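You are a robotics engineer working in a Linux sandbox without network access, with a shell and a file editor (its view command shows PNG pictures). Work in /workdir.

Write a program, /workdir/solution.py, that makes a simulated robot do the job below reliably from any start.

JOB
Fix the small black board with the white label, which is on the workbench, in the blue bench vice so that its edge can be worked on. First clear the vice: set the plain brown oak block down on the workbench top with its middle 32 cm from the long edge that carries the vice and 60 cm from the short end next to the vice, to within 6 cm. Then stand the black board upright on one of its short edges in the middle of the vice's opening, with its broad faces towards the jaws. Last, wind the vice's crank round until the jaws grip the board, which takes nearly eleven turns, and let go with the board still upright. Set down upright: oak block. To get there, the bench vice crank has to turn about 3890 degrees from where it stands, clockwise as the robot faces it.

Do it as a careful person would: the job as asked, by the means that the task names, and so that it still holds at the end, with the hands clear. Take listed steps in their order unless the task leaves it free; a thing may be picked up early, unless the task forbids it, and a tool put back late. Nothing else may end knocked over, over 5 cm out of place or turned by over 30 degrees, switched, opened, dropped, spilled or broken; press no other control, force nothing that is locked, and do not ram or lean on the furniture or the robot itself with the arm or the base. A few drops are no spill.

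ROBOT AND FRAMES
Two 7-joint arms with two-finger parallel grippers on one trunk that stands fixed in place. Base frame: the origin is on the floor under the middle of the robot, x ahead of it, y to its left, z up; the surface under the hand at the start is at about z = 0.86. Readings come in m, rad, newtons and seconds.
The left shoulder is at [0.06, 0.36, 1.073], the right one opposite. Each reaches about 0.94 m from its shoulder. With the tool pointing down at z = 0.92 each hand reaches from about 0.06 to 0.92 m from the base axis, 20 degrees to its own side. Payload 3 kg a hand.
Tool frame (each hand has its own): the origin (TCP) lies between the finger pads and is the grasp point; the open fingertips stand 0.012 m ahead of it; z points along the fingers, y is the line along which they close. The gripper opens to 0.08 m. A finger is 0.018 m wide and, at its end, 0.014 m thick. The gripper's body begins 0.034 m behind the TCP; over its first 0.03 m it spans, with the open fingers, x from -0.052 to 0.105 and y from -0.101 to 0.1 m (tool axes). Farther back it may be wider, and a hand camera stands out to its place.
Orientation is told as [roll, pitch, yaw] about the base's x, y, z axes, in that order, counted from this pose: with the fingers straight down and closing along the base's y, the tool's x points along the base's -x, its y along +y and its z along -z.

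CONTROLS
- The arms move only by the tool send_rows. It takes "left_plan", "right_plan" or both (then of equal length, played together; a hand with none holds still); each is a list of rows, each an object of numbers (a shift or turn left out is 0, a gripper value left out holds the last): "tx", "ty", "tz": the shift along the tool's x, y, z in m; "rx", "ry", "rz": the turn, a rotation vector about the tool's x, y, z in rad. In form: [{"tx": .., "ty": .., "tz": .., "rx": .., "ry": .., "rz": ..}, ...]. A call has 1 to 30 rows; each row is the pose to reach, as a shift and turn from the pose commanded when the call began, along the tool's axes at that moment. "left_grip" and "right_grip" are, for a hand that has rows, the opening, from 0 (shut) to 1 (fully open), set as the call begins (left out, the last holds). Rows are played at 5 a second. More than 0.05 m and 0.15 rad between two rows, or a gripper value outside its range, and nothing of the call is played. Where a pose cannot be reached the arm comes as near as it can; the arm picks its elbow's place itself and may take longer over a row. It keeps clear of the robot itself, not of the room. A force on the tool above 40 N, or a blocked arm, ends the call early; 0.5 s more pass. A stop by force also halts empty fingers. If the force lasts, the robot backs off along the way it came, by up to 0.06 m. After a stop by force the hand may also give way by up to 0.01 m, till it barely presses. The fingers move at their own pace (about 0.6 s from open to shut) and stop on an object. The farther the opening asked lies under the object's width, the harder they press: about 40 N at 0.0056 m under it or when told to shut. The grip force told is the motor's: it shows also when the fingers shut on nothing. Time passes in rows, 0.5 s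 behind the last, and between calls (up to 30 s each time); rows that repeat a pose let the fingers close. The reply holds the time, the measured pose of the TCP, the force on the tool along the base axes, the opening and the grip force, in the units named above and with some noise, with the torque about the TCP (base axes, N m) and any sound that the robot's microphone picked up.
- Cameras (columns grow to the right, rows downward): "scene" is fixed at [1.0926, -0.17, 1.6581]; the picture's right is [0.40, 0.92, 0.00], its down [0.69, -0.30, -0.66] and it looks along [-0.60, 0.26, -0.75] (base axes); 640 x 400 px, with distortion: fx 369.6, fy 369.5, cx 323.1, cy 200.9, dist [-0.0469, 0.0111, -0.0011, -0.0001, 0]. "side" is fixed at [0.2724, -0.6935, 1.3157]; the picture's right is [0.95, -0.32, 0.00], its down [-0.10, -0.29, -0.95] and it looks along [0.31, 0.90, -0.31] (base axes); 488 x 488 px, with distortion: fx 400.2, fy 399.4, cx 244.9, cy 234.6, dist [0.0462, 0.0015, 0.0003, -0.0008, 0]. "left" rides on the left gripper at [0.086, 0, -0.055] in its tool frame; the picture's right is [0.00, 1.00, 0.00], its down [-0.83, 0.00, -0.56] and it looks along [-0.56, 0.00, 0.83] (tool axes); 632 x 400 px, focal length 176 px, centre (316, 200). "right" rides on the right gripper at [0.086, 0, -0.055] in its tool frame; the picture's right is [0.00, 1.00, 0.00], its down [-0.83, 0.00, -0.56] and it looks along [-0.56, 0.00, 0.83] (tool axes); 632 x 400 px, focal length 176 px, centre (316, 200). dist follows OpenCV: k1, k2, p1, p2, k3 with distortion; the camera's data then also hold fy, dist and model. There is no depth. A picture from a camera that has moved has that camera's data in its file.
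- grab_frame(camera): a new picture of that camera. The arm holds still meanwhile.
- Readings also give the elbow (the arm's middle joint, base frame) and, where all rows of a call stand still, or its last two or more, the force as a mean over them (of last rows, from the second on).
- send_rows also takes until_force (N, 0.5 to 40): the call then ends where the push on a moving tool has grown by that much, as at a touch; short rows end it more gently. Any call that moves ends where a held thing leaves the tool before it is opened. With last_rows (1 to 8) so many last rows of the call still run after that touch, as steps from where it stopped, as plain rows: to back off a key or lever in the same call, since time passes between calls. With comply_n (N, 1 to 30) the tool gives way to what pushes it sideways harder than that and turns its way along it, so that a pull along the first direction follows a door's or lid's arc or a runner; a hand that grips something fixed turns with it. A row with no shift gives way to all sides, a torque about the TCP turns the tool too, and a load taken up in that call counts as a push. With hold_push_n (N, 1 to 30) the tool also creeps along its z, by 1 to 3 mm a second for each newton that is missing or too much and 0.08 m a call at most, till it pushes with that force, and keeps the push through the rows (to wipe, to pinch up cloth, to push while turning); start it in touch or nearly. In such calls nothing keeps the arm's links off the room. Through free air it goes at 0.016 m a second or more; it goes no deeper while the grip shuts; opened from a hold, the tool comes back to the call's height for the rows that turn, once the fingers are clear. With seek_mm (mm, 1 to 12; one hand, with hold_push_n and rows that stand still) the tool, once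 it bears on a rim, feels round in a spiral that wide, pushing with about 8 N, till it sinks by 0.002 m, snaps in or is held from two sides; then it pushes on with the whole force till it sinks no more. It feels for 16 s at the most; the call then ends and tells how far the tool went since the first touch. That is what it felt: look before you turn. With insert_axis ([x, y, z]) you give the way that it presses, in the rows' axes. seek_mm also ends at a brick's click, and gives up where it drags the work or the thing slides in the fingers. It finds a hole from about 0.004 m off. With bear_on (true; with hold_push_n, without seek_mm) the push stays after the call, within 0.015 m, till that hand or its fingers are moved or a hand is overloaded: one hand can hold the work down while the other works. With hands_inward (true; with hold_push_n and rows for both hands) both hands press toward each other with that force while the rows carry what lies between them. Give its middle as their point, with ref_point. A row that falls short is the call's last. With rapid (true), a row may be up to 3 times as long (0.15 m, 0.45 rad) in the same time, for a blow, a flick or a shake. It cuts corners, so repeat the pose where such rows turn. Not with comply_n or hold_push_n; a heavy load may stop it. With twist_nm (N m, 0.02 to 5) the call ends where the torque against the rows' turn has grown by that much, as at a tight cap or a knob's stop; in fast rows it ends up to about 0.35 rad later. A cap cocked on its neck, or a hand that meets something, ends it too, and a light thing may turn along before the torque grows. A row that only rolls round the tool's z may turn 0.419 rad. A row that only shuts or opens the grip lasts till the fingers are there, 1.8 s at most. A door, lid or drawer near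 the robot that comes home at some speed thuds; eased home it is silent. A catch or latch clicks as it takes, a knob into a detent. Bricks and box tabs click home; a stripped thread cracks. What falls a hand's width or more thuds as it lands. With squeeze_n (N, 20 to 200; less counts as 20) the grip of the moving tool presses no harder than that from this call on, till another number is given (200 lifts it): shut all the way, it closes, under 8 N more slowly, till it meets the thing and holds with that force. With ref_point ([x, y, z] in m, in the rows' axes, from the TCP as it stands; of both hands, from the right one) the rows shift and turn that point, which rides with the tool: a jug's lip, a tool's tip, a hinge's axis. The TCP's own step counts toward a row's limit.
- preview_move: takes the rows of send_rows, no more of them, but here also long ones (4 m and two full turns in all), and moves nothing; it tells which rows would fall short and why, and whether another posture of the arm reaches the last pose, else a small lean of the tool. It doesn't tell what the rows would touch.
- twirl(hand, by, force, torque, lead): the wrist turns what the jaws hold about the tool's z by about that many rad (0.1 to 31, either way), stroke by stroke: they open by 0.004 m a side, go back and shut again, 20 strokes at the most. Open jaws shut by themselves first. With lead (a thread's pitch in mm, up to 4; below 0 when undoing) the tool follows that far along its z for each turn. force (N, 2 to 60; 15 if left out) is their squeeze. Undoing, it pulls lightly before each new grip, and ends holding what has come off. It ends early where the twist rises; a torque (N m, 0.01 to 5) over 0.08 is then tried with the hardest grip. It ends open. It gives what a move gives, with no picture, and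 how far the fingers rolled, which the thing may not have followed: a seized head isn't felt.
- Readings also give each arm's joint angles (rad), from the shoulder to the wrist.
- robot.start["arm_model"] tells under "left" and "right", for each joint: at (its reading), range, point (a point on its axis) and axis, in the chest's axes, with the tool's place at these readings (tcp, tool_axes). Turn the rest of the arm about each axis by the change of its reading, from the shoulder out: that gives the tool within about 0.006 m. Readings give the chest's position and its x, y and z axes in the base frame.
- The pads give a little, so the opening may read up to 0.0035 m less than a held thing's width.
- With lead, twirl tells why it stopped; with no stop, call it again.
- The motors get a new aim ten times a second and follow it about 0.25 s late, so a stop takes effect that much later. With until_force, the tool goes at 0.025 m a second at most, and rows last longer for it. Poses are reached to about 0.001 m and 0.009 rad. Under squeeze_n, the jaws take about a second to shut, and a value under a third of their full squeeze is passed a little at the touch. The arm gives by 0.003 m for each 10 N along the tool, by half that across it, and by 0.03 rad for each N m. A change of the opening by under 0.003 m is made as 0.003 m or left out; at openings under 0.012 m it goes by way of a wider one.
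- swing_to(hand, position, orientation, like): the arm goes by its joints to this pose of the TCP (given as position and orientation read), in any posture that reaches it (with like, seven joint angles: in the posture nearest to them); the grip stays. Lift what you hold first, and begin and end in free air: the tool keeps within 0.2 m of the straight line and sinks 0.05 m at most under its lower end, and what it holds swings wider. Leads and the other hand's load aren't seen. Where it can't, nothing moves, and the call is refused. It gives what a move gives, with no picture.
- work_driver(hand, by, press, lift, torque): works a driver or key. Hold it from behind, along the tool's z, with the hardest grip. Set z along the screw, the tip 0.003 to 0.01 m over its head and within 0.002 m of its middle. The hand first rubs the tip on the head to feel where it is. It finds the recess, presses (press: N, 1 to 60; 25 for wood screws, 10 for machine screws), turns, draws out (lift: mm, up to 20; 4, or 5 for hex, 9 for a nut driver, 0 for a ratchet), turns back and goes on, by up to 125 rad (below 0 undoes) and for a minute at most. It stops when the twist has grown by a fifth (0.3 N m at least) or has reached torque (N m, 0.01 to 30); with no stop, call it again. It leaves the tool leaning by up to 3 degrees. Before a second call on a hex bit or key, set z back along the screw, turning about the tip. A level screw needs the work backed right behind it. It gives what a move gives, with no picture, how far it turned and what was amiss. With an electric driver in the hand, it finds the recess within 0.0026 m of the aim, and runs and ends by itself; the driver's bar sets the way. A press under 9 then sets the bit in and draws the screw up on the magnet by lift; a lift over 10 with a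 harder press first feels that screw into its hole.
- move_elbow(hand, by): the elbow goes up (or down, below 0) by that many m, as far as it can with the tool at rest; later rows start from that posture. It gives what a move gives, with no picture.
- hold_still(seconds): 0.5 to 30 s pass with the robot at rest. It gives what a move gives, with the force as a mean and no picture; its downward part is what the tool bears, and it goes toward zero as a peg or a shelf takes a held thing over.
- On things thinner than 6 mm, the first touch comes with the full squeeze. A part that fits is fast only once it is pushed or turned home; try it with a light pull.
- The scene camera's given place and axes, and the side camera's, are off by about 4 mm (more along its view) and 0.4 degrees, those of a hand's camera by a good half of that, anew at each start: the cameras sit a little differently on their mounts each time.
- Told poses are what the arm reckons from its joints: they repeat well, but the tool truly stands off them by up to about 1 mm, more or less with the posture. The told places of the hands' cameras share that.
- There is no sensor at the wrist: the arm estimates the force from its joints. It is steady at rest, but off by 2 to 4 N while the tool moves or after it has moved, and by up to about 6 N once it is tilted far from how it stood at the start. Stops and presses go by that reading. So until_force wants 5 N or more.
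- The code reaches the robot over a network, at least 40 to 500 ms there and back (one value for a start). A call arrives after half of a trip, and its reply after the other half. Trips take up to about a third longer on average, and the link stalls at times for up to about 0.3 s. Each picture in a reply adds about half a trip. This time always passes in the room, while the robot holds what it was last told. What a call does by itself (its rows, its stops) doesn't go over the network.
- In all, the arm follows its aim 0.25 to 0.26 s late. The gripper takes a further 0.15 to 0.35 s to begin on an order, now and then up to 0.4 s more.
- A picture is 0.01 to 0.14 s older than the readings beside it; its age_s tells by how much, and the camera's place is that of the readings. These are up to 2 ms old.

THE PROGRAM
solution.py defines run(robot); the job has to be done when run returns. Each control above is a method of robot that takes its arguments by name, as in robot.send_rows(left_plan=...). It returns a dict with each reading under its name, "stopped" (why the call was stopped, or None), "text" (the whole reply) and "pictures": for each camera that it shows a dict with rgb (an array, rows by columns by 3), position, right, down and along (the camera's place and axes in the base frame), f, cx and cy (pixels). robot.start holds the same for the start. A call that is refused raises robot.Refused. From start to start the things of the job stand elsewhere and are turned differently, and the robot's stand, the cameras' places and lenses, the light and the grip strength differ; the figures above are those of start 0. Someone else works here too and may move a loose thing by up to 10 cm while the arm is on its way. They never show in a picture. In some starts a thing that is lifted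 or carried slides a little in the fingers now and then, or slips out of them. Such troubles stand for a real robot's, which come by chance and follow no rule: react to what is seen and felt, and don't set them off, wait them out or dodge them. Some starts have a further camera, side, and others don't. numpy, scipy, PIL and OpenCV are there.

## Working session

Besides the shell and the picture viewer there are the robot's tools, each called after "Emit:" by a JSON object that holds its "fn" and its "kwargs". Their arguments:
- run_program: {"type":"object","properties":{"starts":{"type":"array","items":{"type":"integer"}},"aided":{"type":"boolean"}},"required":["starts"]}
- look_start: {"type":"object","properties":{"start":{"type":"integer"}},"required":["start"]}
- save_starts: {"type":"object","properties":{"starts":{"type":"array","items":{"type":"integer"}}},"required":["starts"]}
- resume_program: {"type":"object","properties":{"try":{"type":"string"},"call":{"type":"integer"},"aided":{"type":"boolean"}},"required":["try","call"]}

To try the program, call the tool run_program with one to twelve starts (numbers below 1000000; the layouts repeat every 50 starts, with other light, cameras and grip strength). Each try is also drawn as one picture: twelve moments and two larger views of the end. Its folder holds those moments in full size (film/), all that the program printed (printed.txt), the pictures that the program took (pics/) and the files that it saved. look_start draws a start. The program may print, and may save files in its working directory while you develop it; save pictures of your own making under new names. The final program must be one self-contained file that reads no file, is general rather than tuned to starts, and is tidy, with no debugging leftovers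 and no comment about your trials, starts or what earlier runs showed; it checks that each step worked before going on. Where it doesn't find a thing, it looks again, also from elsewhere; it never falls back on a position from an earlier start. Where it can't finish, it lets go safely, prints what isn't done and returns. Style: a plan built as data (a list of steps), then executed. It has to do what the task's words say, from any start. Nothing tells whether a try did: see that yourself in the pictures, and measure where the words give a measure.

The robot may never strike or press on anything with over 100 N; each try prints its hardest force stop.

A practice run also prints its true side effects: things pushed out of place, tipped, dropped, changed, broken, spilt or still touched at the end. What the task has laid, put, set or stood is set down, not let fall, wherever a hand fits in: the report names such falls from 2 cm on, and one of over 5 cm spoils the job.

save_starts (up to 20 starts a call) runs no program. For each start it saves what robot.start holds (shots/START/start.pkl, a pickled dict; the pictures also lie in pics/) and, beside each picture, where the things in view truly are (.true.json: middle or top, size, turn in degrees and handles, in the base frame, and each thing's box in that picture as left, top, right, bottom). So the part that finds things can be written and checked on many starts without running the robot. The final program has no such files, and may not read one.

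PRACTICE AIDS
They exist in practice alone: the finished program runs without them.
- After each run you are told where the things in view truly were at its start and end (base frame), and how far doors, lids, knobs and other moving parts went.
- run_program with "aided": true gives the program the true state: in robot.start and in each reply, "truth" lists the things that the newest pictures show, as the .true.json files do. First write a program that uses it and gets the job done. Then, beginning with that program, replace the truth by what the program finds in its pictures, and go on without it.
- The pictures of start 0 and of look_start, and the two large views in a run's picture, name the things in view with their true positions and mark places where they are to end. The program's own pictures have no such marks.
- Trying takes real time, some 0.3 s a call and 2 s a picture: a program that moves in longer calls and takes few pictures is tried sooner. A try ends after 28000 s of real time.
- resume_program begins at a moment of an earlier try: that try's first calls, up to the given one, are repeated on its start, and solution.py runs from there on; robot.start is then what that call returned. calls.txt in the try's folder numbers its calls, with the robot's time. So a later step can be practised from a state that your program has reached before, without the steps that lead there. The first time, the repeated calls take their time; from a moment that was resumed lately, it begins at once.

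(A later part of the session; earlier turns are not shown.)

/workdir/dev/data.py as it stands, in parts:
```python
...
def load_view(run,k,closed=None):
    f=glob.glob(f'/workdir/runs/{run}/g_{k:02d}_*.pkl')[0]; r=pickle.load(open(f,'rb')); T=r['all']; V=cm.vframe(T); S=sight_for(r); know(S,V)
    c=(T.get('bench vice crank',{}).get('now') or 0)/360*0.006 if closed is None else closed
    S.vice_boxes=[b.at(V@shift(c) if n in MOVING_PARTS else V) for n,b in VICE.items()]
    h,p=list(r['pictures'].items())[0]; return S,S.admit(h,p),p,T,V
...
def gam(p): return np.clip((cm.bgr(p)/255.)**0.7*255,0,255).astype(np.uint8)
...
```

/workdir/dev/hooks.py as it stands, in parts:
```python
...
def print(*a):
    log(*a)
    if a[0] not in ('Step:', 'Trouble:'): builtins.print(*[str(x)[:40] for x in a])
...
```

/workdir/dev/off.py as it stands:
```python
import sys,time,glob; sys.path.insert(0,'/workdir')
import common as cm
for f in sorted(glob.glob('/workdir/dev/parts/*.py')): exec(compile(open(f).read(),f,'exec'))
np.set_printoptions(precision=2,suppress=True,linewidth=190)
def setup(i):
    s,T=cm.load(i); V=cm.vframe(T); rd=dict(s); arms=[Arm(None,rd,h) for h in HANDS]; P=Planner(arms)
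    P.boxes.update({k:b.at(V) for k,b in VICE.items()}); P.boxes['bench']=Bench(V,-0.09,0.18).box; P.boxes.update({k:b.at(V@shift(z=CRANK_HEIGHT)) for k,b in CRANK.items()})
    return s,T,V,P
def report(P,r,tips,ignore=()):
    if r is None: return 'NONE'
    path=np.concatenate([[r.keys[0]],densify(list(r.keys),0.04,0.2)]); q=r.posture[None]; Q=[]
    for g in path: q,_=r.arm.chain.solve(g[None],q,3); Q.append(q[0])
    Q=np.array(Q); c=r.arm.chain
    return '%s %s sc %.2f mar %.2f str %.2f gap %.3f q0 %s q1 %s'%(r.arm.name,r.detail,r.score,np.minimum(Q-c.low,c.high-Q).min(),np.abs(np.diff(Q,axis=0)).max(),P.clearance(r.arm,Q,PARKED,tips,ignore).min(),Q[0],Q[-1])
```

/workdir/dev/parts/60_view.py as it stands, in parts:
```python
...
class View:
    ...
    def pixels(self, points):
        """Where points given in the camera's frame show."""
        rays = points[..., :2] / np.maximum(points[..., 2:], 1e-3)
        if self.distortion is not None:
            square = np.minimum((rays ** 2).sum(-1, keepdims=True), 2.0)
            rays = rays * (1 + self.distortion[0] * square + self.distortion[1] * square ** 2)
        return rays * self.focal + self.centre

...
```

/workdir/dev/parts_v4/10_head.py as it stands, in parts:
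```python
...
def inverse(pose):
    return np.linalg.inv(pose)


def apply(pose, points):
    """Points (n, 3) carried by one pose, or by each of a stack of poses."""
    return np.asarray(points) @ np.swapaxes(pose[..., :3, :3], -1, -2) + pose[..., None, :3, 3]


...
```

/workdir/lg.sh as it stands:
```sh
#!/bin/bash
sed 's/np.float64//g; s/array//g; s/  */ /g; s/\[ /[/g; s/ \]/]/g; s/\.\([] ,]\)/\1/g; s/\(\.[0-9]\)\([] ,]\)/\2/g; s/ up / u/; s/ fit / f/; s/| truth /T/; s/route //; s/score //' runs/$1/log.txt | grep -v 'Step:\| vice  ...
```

View /workdir/v/a.png

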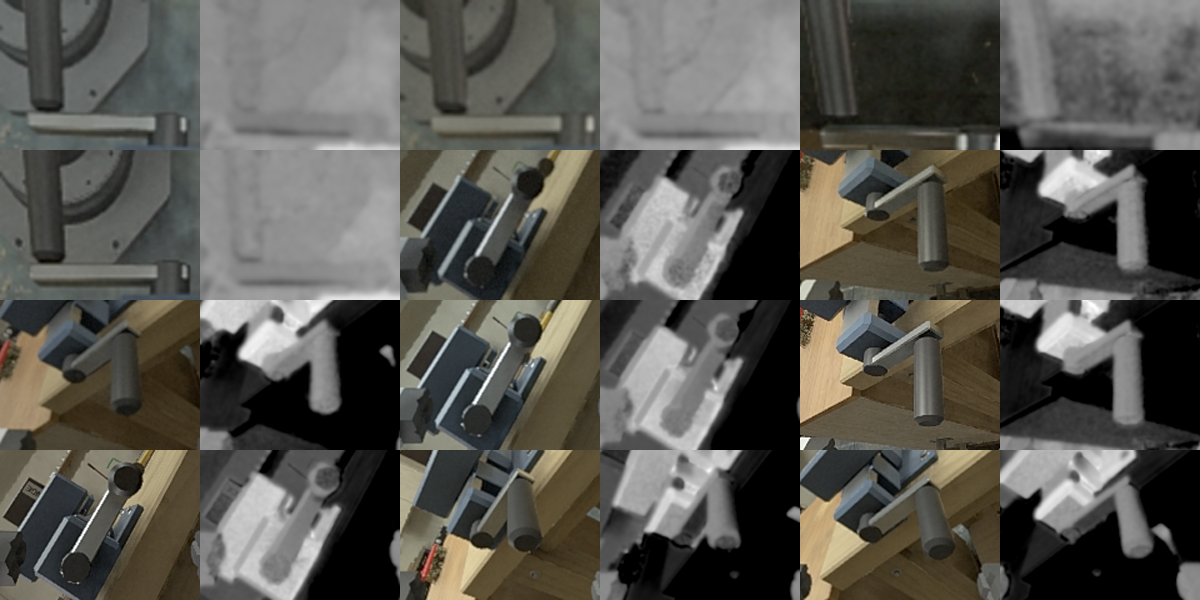

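Emit:
{"fn": "run_program", "kwargs": {"starts": [67,73,102,104,105,106,111,113,115,116], "aided": true}}

```text
start 67: the program ran to its end; ended at 581 s after 264 calls; force stops 0; side effects: none; picture: runs/017_start67/film.png
truly, at the start (base frame, m): oak block for the vice middle [0.714, -0.12, 1.01], turned -45.0 degrees; assembly bench middle [0.262, -0.898, 0.43], turned -45.0 degrees; finish sample middle [0.65, -0.256, 0.868], turned 132.0 degrees; vice throat top [0.714, -0.12, 0.93], turned -45.0 degrees; bench vice crank middle [0.569, -0.037, 0.9], turned to 0.0 degrees (shut 0.0, open 4680.0); drawer side with dowels first dowel middle [0.304, -0.53, 0.901], slid to 0.0 (shut 0.0, open 0.016); bench vice moving jaw middle [0.671, -0.077, 0.939], slid to 0.0 (shut 0.0, open 0.078); drawer side with dowels second dowel middle [0.389, -0.615, 0.901], slid to 0.0 (shut 0.0, open 0.016); drawer side with dowels middle [0.347, -0.573, 0.875], turned -45.0 degrees
truly, at the end (base frame, m): oak block for the vice middle [0.574, -0.575, 0.89], turned -46.0 degrees; assembly bench middle [0.262, -0.898, 0.43], turned -45.0 degrees; finish sample middle [0.738, -0.142, 0.98], turned -135.0 degrees; vice throat top [0.714, -0.12, 0.93], turned -45.0 degrees; bench vice crank middle [0.601, -0.004, 0.944], turned to 3867.9 degrees (shut 0.0, open 4680.0); batten with started nails second nail middle [0.181, -0.767, 0.913], slid to 0.0 (shut 0.0, open 0.02); batten with started nails middle [0.181, -0.767, 0.88], turned -45.0 degrees; first bar clamp spindle middle [0.311, -0.919, 0.872], slid to 0.0 (shut 0.0, open 0.02); drawer side with dowels second dowel middle [0.389, -0.615, 0.901], slid to 0.0 (shut 0.0, open 0.016);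 tape measure middle [0.467, -0.778, 0.893], turned -25.0 degrees; first bar clamp sliding jaw middle [0.295, -0.953, 0.872], slid to -0.0 (shut 0.0, open 0.16); bar clamp middle [0.344, -1.0, 0.872], turned -45.0 degrees; drawer side with dowels first dowel middle [0.304, -0.53, 0.901], slid to 0.0 (shut 0.0, open 0.016); drawer side with dowels middle [0.347, -0.573, 0.875], turned -45.0 degrees; first bar clamp screw handle middle [0.372, -0.979, 0.872], turned to 0.0 degrees (shut 0.0, open 2880.0); spring clamp middle [0.548, -0.883, 0.872], turned 15.0 degrees
truly, parts that move: bench vice crank turns from 0 (shut) to 4680 (open) degrees: 0 at the start, 0 to 3867.9 on the way, 3867.9 at the end; drawer side with dowels first dowel slides from 0 (shut) to 16 (open) mm: 0 at the start, 0 to 0 on the way, 0 at the end; bench vice moving jaw slides from 0 (shut) to 78 (open) mm: 0 at the start, 0 to 64.5 on the way, 64.5 at the end; drawer side with dowels second dowel slides from 0 (shut) to 16 (open) mm: 0 at the start, 0 to 0 on the way, 0 at the end; first bar clamp spindle slides from 0 (shut) to 20 (open) mm: 0 at the start, 0 to 0 on the way, 0 at the end; first bar clamp sliding jaw slides from 0 (shut) to 160 (open) mm: -0 at the start, -0 to -0 on the way, -0 at the end; batten with started nails second nail slides from 0 (shut) to 20 (open) mm: 0 at the start, 0 to 0 on the way, 0 at the end; first bar clamp screw handle turns from 0 (shut) to 2880 (open) degrees: 0 at the start, 0 to 0 on the way, 0 at the end
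The board stands gripped in the vice, an

start 73: the program ran to its end; ended at 1616 s after 701 calls; force stops 0; side effects: none; picture: runs/017_start73/film.png
truly, at the start (base frame, m): oak block for the vice middle [0.785, -0.049, 1.01], turned -45.0 degrees; assembly bench middle [0.332, -0.827, 0.43], turned -45.0 degrees; finish sample middle [0.595, -0.289, 0.868], turned -75.0 degrees; vice throat top [0.785, -0.049, 0.93], turned -45.0 degrees; bench vice crank middle [0.639, 0.034, 0.9], turned to 0.0 degrees (shut 0.0, open 4680.0); drawer side with dowels first dowel middle [0.375, -0.46, 0.901], slid to 0.0 (shut 0.0, open 0.016); drawer side with dowels second dowel middle [0.46, -0.544, 0.901], slid to 0.0 (shut 0.0, open 0.016); bench vice moving jaw middle [0.742, -0.007, 0.939], slid to 0.0 (shut 0.0, open 0.078); drawer side with dowels middle [0.417, -0.502, 0.875], turned -45.0 degrees; tape measure middle [0.537, -0.707, 0.893], turned -25.0 degrees
truly, at the end (base frame, m): oak block for the vice middle [0.649, -0.507, 0.89], turned -90.0 degrees; assembly bench middle [0.332, -0.827, 0.43], turned -45.0 degrees; finish sample middle [0.808, -0.072, 0.98], turned 46.0 degrees; vice throat top [0.785, -0.049, 0.93], turned -45.0 degrees; bench vice crank middle [0.672, 0.067, 0.944], turned to 3866.6 degrees (shut 0.0, open 4680.0); batten with started nails third nail middle [0.308, -0.753, 0.913], slid to 0.0 (shut 0.0, open 0.02); batten with started nails second nail middle [0.251, -0.696, 0.913], slid to 0.0 (shut 0.0, open 0.02); batten with started nails first nail middle [0.195, -0.64, 0.913], slid to 0.0 (shut 0.0, open 0.02); batten with started nails middle [0.251, -0.696, 0.88], turned -45.0 degrees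; first bar clamp spindle middle [0.381, -0.848, 0.872], slid to 0.0 (shut 0.0, open 0.02); bar clamp middle [0.414, -0.93, 0.872], turned -45.0 degrees; first bar clamp sliding jaw middle [0.366, -0.883, 0.872], slid to -0.0 (shut 0.0, open 0.16); first bar clamp screw handle middle [0.442, -0.909, 0.872], turned to 0.0 degrees (shut 0.0, open 2880.0); first butt hinge leaf middle [0.25, -0.99, 0.861], turned to 0.0 degrees (shut 0.0, open 175.0); digital level middle [0.049, -0.87, 0.885], turned -45.0 degrees; butt hinge middle [0.233, -1.015, 0.864], turned -35.0 degrees
truly, parts that move: bench vice crank turns from 0 (shut) to 4680 (open) degrees: 0 at the start, 0 to 3866.7 on the way, 3866.6 at the end; drawer side with dowels first dowel slides from 0 (shut) to 16 (open) mm: 0 at the start, 0 to 0 on the way, 0 at the end; drawer side with dowels second dowel slides from 0 (shut) to 16 (open) mm: 0 at the start, 0 to 0 on the way, 0 at the end; bench vice moving jaw slides from 0 (shut) to 78 (open) mm: 0 at the start, 0 to 64.4 on the way, 64.4 at the end; batten with started nails third nail slides from 0 (shut) to 20 (open) mm: 0 at the start, 0 to 0 on the way, 0 at the end; batten with started nails second nail slides from 0 (shut) to 20 (open) mm: 0 at the start, 0 to 0 on the way, 0 at the end; batten with started nails first nail slides from 0 (shut) to 20 (open) mm: 0 at the start, 0 to 0 on the way, 0 at the end; first bar clamp sliding jaw slides from 0 (shut) to 160 (open) mm: -0 at the start, -0 to -0 on the way, -0 at the end
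The board stands gripped in the vice, an

start 102: the program ran to its end; ended at 774 s after 307 calls; force stops 0; side effects: none; picture: runs/017_start102/film.png
truly, at the start (base frame, m): oak block for the vice middle [0.59, 0.22, 1.01], turned 0.0 degrees; assembly bench middle [0.82, -0.65, 0.43], turned 0.0 degrees; finish sample middle [0.906, 0.189, 0.868], turned 84.0 degrees; vice throat top [0.59, 0.22, 0.93], turned 0.0 degrees; bench vice crank middle [0.428, 0.176, 0.9], turned to 0.0 degrees (shut 0.0, open 4680.0); bench vice moving jaw middle [0.529, 0.22, 0.939], slid to 0.0 (shut 0.0, open 0.078); drawer side with dowels first dowel middle [0.59, -0.36, 0.901], slid to 0.0 (shut 0.0, open 0.016); drawer side with dowels middle [0.65, -0.36, 0.875], turned 0.0 degrees; drawer side with dowels second dowel middle [0.71, -0.36, 0.901], slid to 0.0 (shut 0.0, open 0.016)
truly, at the end (base frame, m): oak block for the vice middle [0.816, -0.204, 0.89], turned 0.0 degrees; assembly bench middle [0.82, -0.65, 0.43], turned 0.0 degrees; finish sample middle [0.622, 0.219, 0.98], turned 90.0 degrees; vice throat top [0.59, 0.22, 0.93], turned 0.0 degrees; bench vice crank middle [0.428, 0.222, 0.944], turned to 3867.7 degrees (shut 0.0, open 4680.0)
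truly, parts that move: bench vice crank turns from 0 (shut) to 4680 (open) degrees: 0 at the start, 0 to 3867.8 on the way, 3867.7 at the end; bench vice moving jaw slides from 0 (shut) to 78 (open) mm: 0 at the start, 0 to 64.5 on the way, 64.5 at the end; drawer side with dowels first dowel slides from 0 (shut) to 16 (open) mm: 0 at the start, 0 to 0 on the way, 0 at the end; drawer side with dowels second dowel slides from 0 (shut) to 16 (open) mm: 0 at the start, 0 to 0 on the way, 0 at the end; batten with started nails first nail slides from 0 (shut) to 20 (open) mm: 0 at the start, 0 to 0 on the way, 0 at the end; first bar clamp spindle slides from 0 (shut) to 20 (open) mm: 0 at the start, 0 to 0 on the way, 0 at the end; first bar clamp sliding jaw slides from 0 (shut) to 160 (open) mm: -0 at the start, -0 to -0 on the way, -0 at the end; first bar clamp screw handle turns from 0 (shut) to 2880 (open) degrees: 0 at the start, 0 to 0 on the way, 0 at the end
The board stands gripped in the vice, an

start 104: the program ran to its end; ended at 717 s after 302 calls; force stops 0; side effects: none; picture: runs/017_start104/film.png
truly, at the start (base frame, m): oak block for the vice middle [0.59, 0.22, 1.01], turned 0.0 degrees; assembly bench middle [0.82, -0.65, 0.43], turned 0.0 degrees; finish sample middle [0.798, 0.012, 0.868], turned 178.0 degrees; vice throat top [0.59, 0.22, 0.93], turned 0.0 degrees; bench vice crank middle [0.428, 0.176, 0.9], turned to 0.0 degrees (shut 0.0, open 4680.0); bench vice moving jaw middle [0.529, 0.22, 0.939], slid to 0.0 (shut 0.0, open 0.078); drawer side with dowels first dowel middle [0.59, -0.36, 0.901], slid to 0.0 (shut 0.0, open 0.016)
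truly, at the end (base frame, m): oak block for the vice middle [0.811, -0.206, 0.89], turned -1.0 degrees; assembly bench middle [0.82, -0.65, 0.43], turned 0.0 degrees; finish sample middle [0.622, 0.219, 0.98], turned 90.0 degrees; vice throat top [0.59, 0.22, 0.93], turned 0.0 degrees; bench vice crank middle [0.428, 0.222, 0.944], turned to 3866.8 degrees (shut 0.0, open 4680.0)
truly, parts that move: bench vice crank turns from 0 (shut) to 4680 (open) degrees: 0 at the start, 0 to 3866.8 on the way, 3866.8 at the end; bench vice moving jaw slides from 0 (shut) to 78 (open) mm: 0 at the start, 0 to 64.4 on the way, 64.4 at the end; drawer side with dowels first dowel slides from 0 (shut) to 16 (open) mm: 0 at the start, 0 to 0 on the way, 0 at the end; drawer side with dowels second dowel slides from 0 (shut) to 16 (open) mm: 0 at the start, 0 to 0 on the way, 0 at the end; batten with started nails first nail slides from 0 (shut) to 20 (open) mm: 0 at the start, 0 to 0 on the way, 0 at the end; batten with started nails second nail slides from 0 (shut) to 20 (open) mm: 0 at the start, 0 to 0 on the way, 0 at the end; batten with started nails third nail slides from 0 (shut) to 20 (open) mm: 0 at the start, 0 to 0 on the way, 0 at the end; first bar clamp spindle slides from 0 (shut) to 20 (open) mm: 0 at the start, 0 to 0 on the way, 0 at the end
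The board stands gripped in the vice, an

start 105: the program ran to its end; ended at 723 s after 307 calls; force stops 0; side effects: none; picture: runs/017_start105/film.png
truly, at the start (base frame, m): oak block for the vice middle [0.59, 0.27, 1.01], turned 0.0 degrees; assembly bench middle [0.82, -0.6, 0.43], turned 0.0 degrees; finish sample middle [0.659, -0.014, 0.868], turned -134.0 degrees; vice throat top [0.59, 0.27, 0.93], turned 0.0 degrees; bench vice crank middle [0.428, 0.226, 0.9], turned to 0.0 degrees (shut 0.0, open 4680.0); bench vice moving jaw middle [0.529, 0.27, 0.939], slid to 0.0 (shut 0.0, open 0.078); drawer side with dowels first dowel middle [0.59, -0.31, 0.901], slid to 0.0 (shut 0.0, open 0.016); drawer side with dowels second dowel middle [0.71, -0.31, 0.901], slid to 0.0 (shut 0.0, open 0.016); drawer side with dowels middle [0.65, -0.31, 0.875], turned 0.0 degrees
truly, at the end (base frame, m): oak block for the vice middle [0.818, -0.151, 0.89], turned 0.0 degrees; assembly bench middle [0.82, -0.6, 0.43], turned 0.0 degrees; finish sample middle [0.622, 0.27, 0.98], turned -90.0 degrees; vice throat top [0.59, 0.27, 0.93], turned 0.0 degrees; bench vice crank middle [0.428, 0.272, 0.944], turned to 3867.2 degrees (shut 0.0, open 4680.0)
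truly, parts that move: bench vice crank turns from 0 (shut) to 4680 (open) degrees: 0 at the start, 0 to 3867.8 on the way, 3867.2 at the end; bench vice moving jaw slides from 0 (shut) to 78 (open) mm: 0 at the start, 0 to 64.5 on the way, 64.4 at the end; drawer side with dowels first dowel slides from 0 (shut) to 16 (open) mm: 0 at the start, 0 to 0 on the way, 0 at the end; drawer side with dowels second dowel slides from 0 (shut) to 16 (open) mm: 0 at the start, 0 to 0 on the way, 0 at the end; batten with started nails first nail slides from 0 (shut) to 20 (open) mm: 0 at the start, 0 to 0 on the way, 0 at the end; batten with started nails second nail slides from 0 (shut) to 20 (open) mm: 0 at the start, 0 to 0 on the way, 0 at the end; batten with started nails third nail slides from 0 (shut) to 20 (open) mm: 0 at the start, 0 to 0 on the way, 0 at the end; first bar clamp spindle slides from 0 (shut) to 20 (open) mm: 0 at the start, 0 to 0 on the way, 0 at the end
The board stands gripped in the vice, an

start 106: the program ran to its end; ended at 664 s after 279 calls; force stops 0; side effects: none; picture: runs/017_start106/film.png
truly, at the start (base frame, m): oak block for the vice middle [0.59, 0.27, 1.01], turned 0.0 degrees; assembly bench middle [0.82, -0.6, 0.43], turned 0.0 degrees; finish sample middle [0.851, 0.197, 0.868], turned 153.0 degrees; vice throat top [0.59, 0.27, 0.93], turned 0.0 degrees; bench vice crank middle [0.428, 0.226, 0.9], turned to 0.0 degrees (shut 0.0, open 4680.0); bench vice moving jaw middle [0.529, 0.27, 0.939], slid to 0.0 (shut 0.0, open 0.078); drawer side with dowels first dowel middle [0.59, -0.31, 0.901], slid to 0.0 (shut 0.0, open 0.016); drawer side with dowels second dowel middle [0.71, -0.31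, 0.901], slid to 0.0 (shut 0.0, open 0.016); drawer side with dowels middle [0.65, -0.31, 0.875], turned 0.0 degrees
truly, at the end (base frame, m): oak block for the vice middle [0.811, -0.156, 0.89], turned -1.0 degrees; assembly bench middle [0.82, -0.6, 0.43], turned 0.0 degrees; finish sample middle [0.622, 0.269, 0.98], turned 90.0 degrees; vice throat top [0.59, 0.27, 0.93], turned 0.0 degrees; bench vice crank middle [0.428, 0.271, 0.944], turned to 3868.2 degrees (shut 0.0, open 4680.0)
truly, parts that move: bench vice crank turns from 0 (shut) to 4680 (open) degrees: 0 at the start, 0 to 3868.2 on the way, 3868.2 at the end; bench vice moving jaw slides from 0 (shut) to 78 (open) mm: 0 at the start, 0 to 64.5 on the way, 64.5 at the end; drawer side with dowels first dowel slides from 0 (shut) to 16 (open) mm: 0 at the start, 0 to 0 on the way, 0 at the end; drawer side with dowels second dowel slides from 0 (shut) to 16 (open) mm: 0 at the start, 0 to 0 on the way, 0 at the end; batten with started nails first nail slides from 0 (shut) to 20 (open) mm: 0 at the start, 0 to 0 on the way, 0 at the end; first bar clamp spindle slides from 0 (shut) to 20 (open) mm: 0 at the start, 0 to 0 on the way, 0 at the end; first bar clamp sliding jaw slides from 0 (shut) to 160 (open) mm: -0 at the start, -0 to -0 on the way, -0 at the end; first bar clamp screw handle turns from 0 (shut) to 2880 (open) degrees: 0 at the start, 0 to 0 on the way, 0 at the end
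The board stands gripped in the vice, an

start 111: the program ran to its end; ended at 706 s after 296 calls; force stops 0; side effects: none; picture: runs/017_start111/film.png
truly, at the start (base frame, m): oak block for the vice middle [0.59, 0.22, 1.01], turned 0.0 degrees; assembly bench middle [0.82, -0.65, 0.43], turned 0.0 degrees; finish sample middle [0.56, -0.179, 0.868], turned 70.0 degrees; vice throat top [0.59, 0.22, 0.93], turned 0.0 degrees; bench vice crank middle [0.428, 0.176, 0.9], turned to 0.0 degrees (shut 0.0, open 4680.0); drawer side with dowels first dowel middle [0.59, -0.36, 0.901], slid to 0.0 (shut 0.0, open 0.016); bench vice moving jaw middle [0.529, 0.22, 0.939], slid to 0.0 (shut 0.0, open 0.078); drawer side with dowels second dowel middle [0.71, -0.36, 0.901], slid to 0.0 (shut 0.0, open 0.016); drawer side with dowels middle [0.65, -0.36, 0.875], turned 0.0 degrees; tape measure middle [0.88, -0.42, 0.893], turned 20.0 degrees
truly, at the end (base frame, m): oak block for the vice middle [0.812, -0.204, 0.89], turned -1.0 degrees; assembly bench middle [0.82, -0.65, 0.43], turned 0.0 degrees; finish sample middle [0.622, 0.219, 0.98], turned -90.0 degrees; vice throat top [0.59, 0.22, 0.93], turned 0.0 degrees; bench vice crank middle [0.428, 0.223, 0.944], turned to 3866.7 degrees (shut 0.0, open 4680.0)
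truly, parts that move: bench vice crank turns from 0 (shut) to 4680 (open) degrees: 0 at the start, 0 to 3866.8 on the way, 3866.7 at the end; drawer side with dowels first dowel slides from 0 (shut) to 16 (open) mm: 0 at the start, 0 to 0 on the way, 0 at the end; bench vice moving jaw slides from 0 (shut) to 78 (open) mm: 0 at the start, 0 to 64.4 on the way, 64.4 at the end; drawer side with dowels second dowel slides from 0 (shut) to 16 (open) mm: 0 at the start, 0 to 0 on the way, 0 at the end; batten with started nails first nail slides from 0 (shut) to 20 (open) mm: 0 at the start, 0 to 0 on the way, 0 at the end; batten with started nails second nail slides from 0 (shut) to 20 (open) mm: 0 at the start, 0 to 0 on the way, 0 at the end; first bar clamp spindle slides from 0 (shut) to 20 (open) mm: 0 at the start, 0 to 0 on the way, 0 at the end; first bar clamp sliding jaw slides from 0 (shut) to 160 (open) mm: -0 at the start, -0 to -0 on the way, -0 at the end
The board stands gripped in the vice, an

start 113: the program ran to its end; ended at 607 s after 255 calls; force stops 0; side effects: none; picture: runs/017_start113/film.png
truly, at the start (base frame, m): oak block for the vice middle [0.573, -0.262, 1.01], turned -45.0 degrees; assembly bench middle [0.12, -1.039, 0.43], turned -45.0 degrees; finish sample middle [0.544, -0.553, 0.868], turned -92.0 degrees; vice throat top [0.573, -0.262, 0.93], turned -45.0 degrees; bench vice crank middle [0.427, -0.178, 0.9], turned to 0.0 degrees (shut 0.0, open 4680.0); bench vice moving jaw middle [0.53, -0.219, 0.939], slid to 0.0 (shut 0.0, open 0.078)
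truly, at the end (base frame, m): oak block for the vice middle [0.43, -0.719, 0.89], turned -45.0 degrees; assembly bench middle [0.12, -1.039, 0.43], turned -45.0 degrees; finish sample middle [0.596, -0.284, 0.98], turned -135.0 degrees; vice throat top [0.573, -0.262, 0.93], turned -45.0 degrees; bench vice crank middle [0.46, -0.146, 0.944], turned to 3867.4 degrees (shut 0.0, open 4680.0); drawer side with dowels second dowel middle [0.247, -0.757, 0.901], slid to 0.0 (shut 0.0, open 0.016); drawer side with dowels first dowel middle [0.163, -0.672, 0.901], slid to 0.0 (shut 0.0, open 0.016); drawer side with dowels middle [0.205, -0.714, 0.875], turned -45.0 degrees; tape measure middle [0.325, -0.92, 0.893], turned -25.0 degrees; batten with started nails third nail middle [0.096, -0.965, 0.913], slid to 0.0 (shut 0.0, open 0.02); batten with started nails middle [0.039, -0.909, 0.88], turned -45.0 degrees; spring clamp middle [0.406, -1.025, 0.872], turned 15.0 degrees; first bar clamp spindle middle [0.169, -1.06, 0.872], slid to 0.0 (shut 0.0, open 0.02)
truly, parts that move: bench vice crank turns from 0 (shut) to 4680 (open) degrees: 0 at the start, 0 to 3867.5 on the way, 3867.4 at the end; bench vice moving jaw slides from 0 (shut) to 78 (open) mm: 0 at the start, 0 to 64.5 on the way, 64.5 at the end; drawer side with dowels second dowel slides from 0 (shut) to 16 (open) mm: 0 at the start, 0 to 0 on the way, 0 at the end; drawer side with dowels first dowel slides from 0 (shut) to 16 (open) mm: 0 at the start, 0 to 0 on the way, 0 at the end; first bar clamp spindle slides from 0 (shut) to 20 (open) mm: 0 at the start, 0 to 0 on the way, 0 at the end; first bar clamp screw handle turns from 0 (shut) to 2880 (open) degrees: 0 at the start, 0 to 0 on the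 way, 0 at the end; batten with started nails third nail slides from 0 (shut) to 20 (open) mm: 0 at the start, 0 to 0 on the way, 0 at the end
The board stands gripped in the vice, an

start 115: the program ran to its end; ended at 594 s after 269 calls; force stops 0; side effects: none; picture: runs/017_start115/film.png
truly, at the start (base frame, m): oak block for the vice middle [0.608, -0.226, 1.01], turned -45.0 degrees; assembly bench middle [0.156, -1.004, 0.43], turned -45.0 degrees; finish sample middle [0.669, -0.482, 0.868], turned 73.0 degrees; vice throat top [0.608, -0.226, 0.93], turned -45.0 degrees; bench vice crank middle [0.463, -0.143, 0.9], turned to 0.0 degrees (shut 0.0, open 4680.0); bench vice moving jaw middle [0.565, -0.183, 0.939], slid to 0.0 (shut 0.0, open 0.078); drawer side with dowels first dowel middle [0.198, -0.636, 0.901], slid to 0.0 (shut 0.0, open 0.016); drawer side with dowels middle [0.241, -0.679, 0.875], turned -45.0 degrees; drawer side with dowels second dowel middle [0.283, -0.721, 0.901], slid to 0.0 (shut 0.0, open 0.016)
truly, at the end (base frame, m): oak block for the vice middle [0.469, -0.685, 0.89], turned -45.0 degrees; assembly bench middle [0.156, -1.004, 0.43], turned -45.0 degrees; finish sample middle [0.63, -0.25, 0.98], turned 45.0 degrees; vice throat top [0.608, -0.226, 0.93], turned -45.0 degrees; bench vice crank middle [0.495, -0.11, 0.944], turned to 3867.1 degrees (shut 0.0, open 4680.0); drawer side with dowels second dowel middle [0.283, -0.721, 0.901], slid to 0.0 (shut 0.0, open 0.016); tape measure middle [0.361, -0.884, 0.893], turned -25.0 degrees; drawer side with dowels first dowel middle [0.198, -0.636, 0.901], slid to 0.0 (shut 0.0, open 0.016); drawer side with dowels middle [0.241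, -0.679, 0.875], turned -45.0 degrees; batten with started nails third nail middle [0.131, -0.93, 0.913], slid to 0.0 (shut 0.0, open 0.02); batten with started nails middle [0.075, -0.873, 0.88], turned -45.0 degrees; first bar clamp spindle middle [0.205, -1.025, 0.872], slid to 0.0 (shut 0.0, open 0.02); spring clamp middle [0.442, -0.989, 0.872], turned 15.0 degrees; first bar clamp sliding jaw middle [0.189, -1.059, 0.872], slid to -0.0 (shut 0.0, open 0.16); bar clamp middle [0.238, -1.106, 0.872], turned -45.0 degrees; first bar clamp screw handle middle [0.266, -1.086, 0.872], turned to 0.0 degrees (shut 0.0, open 2880.0)
truly, parts that move: bench vice crank turns from 0 (shut) to 4680 (open) degrees: 0 at the start, 0 to 3867.1 on the way, 3867.1 at the end; bench vice moving jaw slides from 0 (shut) to 78 (open) mm: 0 at the start, 0 to 64.4 on the way, 64.4 at the end; drawer side with dowels first dowel slides from 0 (shut) to 16 (open) mm: 0 at the start, 0 to 0 on the way, 0 at the end; drawer side with dowels second dowel slides from 0 (shut) to 16 (open) mm: 0 at the start, 0 to 0 on the way, 0 at the end; first bar clamp spindle slides from 0 (shut) to 20 (open) mm: 0 at the start, 0 to 0 on the way, 0 at the end; first bar clamp screw handle turns from 0 (shut) to 2880 (open) degrees: 0 at the start, 0 to 0 on the way, 0 at the end; first bar clamp sliding jaw slides from 0 (shut) to 160 (open) mm: -0 at the start, -0 to -0 on the way, -0 at the end; batten with started nails third nail slides from 0 (shut) to 20 (open) mm: 0 at the start, 0 to 0 on the way, 0 at the end
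The board stands gripped in the vice, an

start 116: the program ran to its end; ended at 669 s after 288 calls; force stops 0; side effects: none; picture: runs/017_start116/film.png
truly, at the start (base frame, m): oak block for the vice middle [0.59, 0.27, 1.01], turned 0.0 degrees; assembly bench middle [0.82, -0.6, 0.43], turned 0.0 degrees; finish sample middle [0.803, 0.052, 0.868], turned -67.0 degrees; vice throat top [0.59, 0.27, 0.93], turned 0.0 degrees; bench vice crank middle [0.428, 0.226, 0.9], turned to 0.0 degrees (shut 0.0, open 4680.0); bench vice moving jaw middle [0.529, 0.27, 0.939], slid to 0.0 (shut 0.0, open 0.078); drawer side with dowels first dowel middle [0.59, -0.31, 0.901], slid to 0.0 (shut 0.0, open 0.016); drawer side with dowels second dowel middle [0.71, -0.31, 0.901], slid to 0.0 (shut 0.0, open 0.016); drawer side with dowels middle [0.65, -0.31, 0.875], turned 0.0 degrees
truly, at the end (base frame, m): oak block for the vice middle [0.814, -0.155, 0.89], turned -1.0 degrees; assembly bench middle [0.82, -0.6, 0.43], turned 0.0 degrees; finish sample middle [0.622, 0.27, 0.98], turned -90.0 degrees; vice throat top [0.59, 0.27, 0.93], turned 0.0 degrees; bench vice crank middle [0.428, 0.272, 0.944], turned to 3867.0 degrees (shut 0.0, open 4680.0); digital level switch middle [0.575, -0.83, 0.92], turned to -0.0 degrees (shut 0.0, open 50.0)
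truly, parts that move: bench vice crank turns from 0 (shut) to 4680 (open) degrees: 0 at the start, 0 to 3867.1 on the way, 3867 at the end; bench vice moving jaw slides from 0 (shut) to 78 (open) mm: 0 at the start, 0 to 64.4 on the way, 64.4 at the end; drawer side with dowels first dowel slides from 0 (shut) to 16 (open) mm: 0 at the start, 0 to 0 on the way, 0 at the end; drawer side with dowels second dowel slides from 0 (shut) to 16 (open) mm: 0 at the start, 0 to 0 on the way, 0 at the end; batten with started nails first nail slides from 0 (shut) to 20 (open) mm: 0 at the start, 0 to 0 on the way, 0 at the end; digital level switch turns from 0 (shut) to 50 (open) degrees: -0 at the start, -0 to -0 on the way, -0 at the end; first bar clamp spindle slides from 0 (shut) to 20 (open) mm: 0 at the start, 0 to 0 on the way, 0 at the end; first bar clamp sliding jaw slides from 0 (shut) to 160 (open) mm: -0 at the start, -0 to -0 on the way, -0 at the end
The board stands gripped in the vice, an
```

```bash
cd /workdir; for s in 67 102 104 105 106 111 113 115 116; do echo == $s $(grep -h ' phase -\?[0-9]* [0-9.-]*$' runs/017_start$s/log.txt | awk '{printf "%s/%s ", $3,$4}'); W=125 ./lg.sh 017_start$s | grep 'Trouble\|FAIL\|find[23]\|grain' ; done; echo == 73; W=140 ./lg.sh 017_start73
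```

```text
== 67 -2/0.0 1/0.0
 106 CHECKFAIL g10 bla [-1 1 120] u[-1 -0 0] f0.65 T[-1 1 120] tilt 90 err 0 
== 102 -2/0.0 -3/0.0 3867/3867.3
 669 Trouble: the crank was stopped after 3891 degrees (stopped in row 21 (right hand): the held thing left the tool; the com
 697 find2 g13 bla [31 -3 120] u[1 0 0] f0.61 T[32 -1 120] tilt 90 err 2 
 702 find3 g14 bla [31 -2 120] u[1 -0 0] f0.61 T[32 -1 120] tilt 90 err 1 
== 104 0/0.0 -3/0.0
 129 Trouble: the right arm ended 79 mm short (stopped in row 16 (right hand): the held thing left the tool; the commanded po
== 105 -2/0.0 -1/0.0 3869/3867.8
 598 Trouble: the crank was stopped after 3895 degrees (stopped in row 22 (right hand): the held thing left the tool; the com
 617 find2 g11 bla [24 -21 155] u[-0 1 0] f0.21 T[32 0 120] tilt 90 err 41 BIG
 622 find3 g12 bla [23 7 155] u[0 1 0] f0.21 T[32 0 120] tilt 90 err 36 BIG
 641 find2 g14 bla [29 15 105] u[0 1 0] f0.43 T[32 0 120] tilt 90 err 21 BIG
 652 find3 g15 bla [31 0 120] u[1 -0 0] f0.55 T[32 0 120] tilt 90 err 0 
== 106 -4/0.0 -2/0.0
== 111 -4/0.0 -1/0.0
 21 find2 g4 bla [439 -267 35] u[-0 1 0] f0.34 T[-30 -399 8] tilt 0 err 488 BIG dyaw 87.0
 32 find3 g5 bla [446 -266 27] u[0.37 0.22 -0] f0.42 T[-30 -399 8] tilt 0 err 495 BIG dyaw -49.1
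 44 find2 g7 bla [439 -251 35] u[0 1 0] f0.37 T[-30 -399 8] tilt 0 err 492 BIG dyaw -66.9
 49 find3 g8 bla [439 -251 35] u[0 1 0] f0.40 T[-30 -399 8] tilt 0 err 492 BIG dyaw -67.0
 68 find2 g10 bla [-30 -397 8] u[0 0 1] f0.79 T[-30 -399 8] tilt 0 err 1 dyaw 0.2
 122 Trouble: the fingers shut to 0 mm instead of on the black board
== 113 -4/0.0 1/0.0
== 115 -2/0.0 1/0.0
 68 Trouble: the fingers shut to 0 mm instead of on the black board
 109 CHECKFAIL g10 bla [-3 -0 120] u[-1 -0 0] f0.68 T[-2 -1 120] tilt 90 err 1 
== 116 -4/0.0 -2/0.0
 87 Trouble: the fingertips did not meet the black board
== 73
 7 phase -2 0.0
 16 find1 g3 bla [36 -303 8] u[0 0 1] f0.84 T[35 -304 8] tilt 0 err 1 dyaw 0.1
 16 check g3 oak [4 -0 150] u[0 0 1] f0.72 T[0 0 150] tilt 0 err 4 dyaw -0.2
 16 carry/move_oak right 0.08 (([229, -422, 30]), -45)
 23 check g4 oak [1 0 150] u[0 0 1] f0.65 T[0 0 150] tilt 0 err 1 dyaw 0.5
 46 set down -0 mm above
 50 check g5 oak [227 -419 30] u[0 0 1] f0.69 T[227 -420 30] tilt 0 err 0 dyaw -0.7
 50 carry/stand_board right -0.10 (([1, 0, 120]), 30)
 56 check g6 bla [35 -303 8] u[0 0 1] f0.81 T[35 -304 8] tilt 0 err 1 dyaw -0.6
 72 held g7 ('CHANGE', ([0, 0 , -1]), ([-0, -1, -0])) ('err', ([0, 0, -1]), 90, 89) 0.0699 22.2
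 79 set down -0 mm above
 83 CHECKFAIL g8 bla [-0 -0 120] u[-1 -0 0] f0.62 T[0 0 120] tilt 90 err 0 
 88 check g9 bla [-0 -0 120] u[-1 -0 0] f0.66 T[0 0 120] tilt 90 err 0 
 88 work_crank/wind right -0.03 [0.79, 1.31, 3.14]
 95 phase -2 0.0
 546 stop right stopped in row 22 (right hand): the held thing left the tool [-189 -24 104] 0 []
 550 Trouble: the crank was stopped after 3893 degrees (stopped in row 22 (right hand): the held thing left the tool; the commanded pose is 
 571 find1 g11 bla [301 13 8] u[0 0 1] f0.65 T[32 0 120] tilt 90 err 292 BIG
 571 work_crank/stand_board left -0.02 [-0.52, 0.79, 0]
 578 phase 3871 3866.7
1031 find1 g13 bla [520 -204 50] u[1 -0 0] f0.45 T[32 0 120] tilt 90 err 533 BIG
1037 find2 g14 bla [474 -199 50] u[1 -0 0] f0.23 T[32 0 120] tilt 90 err 489 BIG
1042 find3 g15 bla [441 -205 35] u[0 1 0] f0.17 T[32 0 120] tilt 90 err 465 BIG
1050 find1 g16 bla [118 -569 35] u[-0 1 0] f0.43 T[32 0 120] tilt 90 err 582 BIG
1055 find2 g17 bla [449 -660 8] u[0 0 1] f0.26 T[32 0 120] tilt 90 err 788 BIG
1061 find3 g18 bla [454 -665 8] u[0 0 1] f0.26 T[32 0 120] tilt 90 err 795 BIG
1070 find1 g19 bla [31 -0 120] u[1 0 0] f0.47 T[32 0 120] tilt 90 err 1 
1073 find2 g20 bla [31 -0 120] u[1 -0 0] f0.51 T[32 0 120] tilt 90 err 1 
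1087 find3 g21 bla [32 0 120] u[1 0 0] f0.52 T[32 0 120] tilt 90 err 0 
1087 work_crank/wind left -0.03 [-1.57, 0.79, 0]
1098 phase 32 30.8
1609 check g23 bla [31 -3 120] u[1 0 0] f0.70 T[32 0 120] tilt 90 err 3 
1612 check g24 oak [228 -421 30] u[0 0 1] f0.62 T[227 -420 30] tilt 0 err 1 dyaw 0.3
1616 The board stands gripped in the vice, and the oak block is at its place.
```

```bash
cd /workdir; for s in 111 115 116; do echo == $s; W=135 ./lg.sh 017_start$s | grep -B2 -A2 'Trouble' ; done; cat > /tmp/c4.py <<'EOF'
import sys; sys.path.insert(0,'/workdir/dev')
from data import *
tiles=[]
for run,kk,pt in (('017_start73',11,(0.301,0.013,0.008)),('017_start111',3,(-0.03,-0.399,0.008))):
    S,v,p,T,V=load_view(run,kk); im=gam(p).copy(); c=v.pixels(apply(inverse(v.camera),apply(V,[pt])))[0]
    cv2.circle(im,tuple(c.round().astype(int)),25,(0,255,0),1); tiles.append(im); print(c)
cv2.imwrite('v/a.png',np.hstack(tiles))
EOF
python /tmp/c4.py
```

```text
== 111
 106 carry/stand_board right -0.11 (([-1, 0, 120]), -71)
 112 check g13 bla [-30 -398 8] u[0 0 1] f0.80 T[-30 -399 8] tilt 0 err 0 dyaw 0.2
 122 Trouble: the fingers shut to 0 mm instead of on the black board
 132 find1 g14 bla [-20 -462 8] u[0 0 1] f0.76 T[-20 -462 8] tilt 0 err 0 dyaw -0.2
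 132 carry/stand_board right -0.12 (([-1, 0, 120]), -71)
== 115
 51 carry/stand_board right -0.21 (([-1, 0, 120]), 62)
 59 check g6 bla [224 -137 8] u[0 0 1] f0.88 T[224 -137 8] tilt 0 err 0 dyaw -0.2
 68 Trouble: the fingers shut to 0 mm instead of on the black board
 78 find1 g7 bla [147 -184 8] u[0 0 1] f0.77 T[147 -186 8] tilt 0 err 1 dyaw 0.0
 78 carry/stand_board right -0.15 (([-1, 0, 120]), 63)
== 116
 64 slide/stand_board left 0.18 [[[183, -236, 8], [152, -254, 8]], 3.84, 0.26, 0]
 80 check g6 bla [211 -218 8] u[0 0 1] f0.56 T[213 -218 8] tilt 0 err 1 dyaw 2.3
 87 Trouble: the fingertips did not meet the black board
 97 find1 g7 bla [222 -121 8] u[0 0 1] f0.77 T[222 -121 8] tilt 0 err 0 dyaw 0.0
 97 slide/stand_board left 0.26 [[[187, -188, 8], [152, -254, 8]], 4.19, 0, 0]
[319.33 203.84]
[179.34 -14.85]
```

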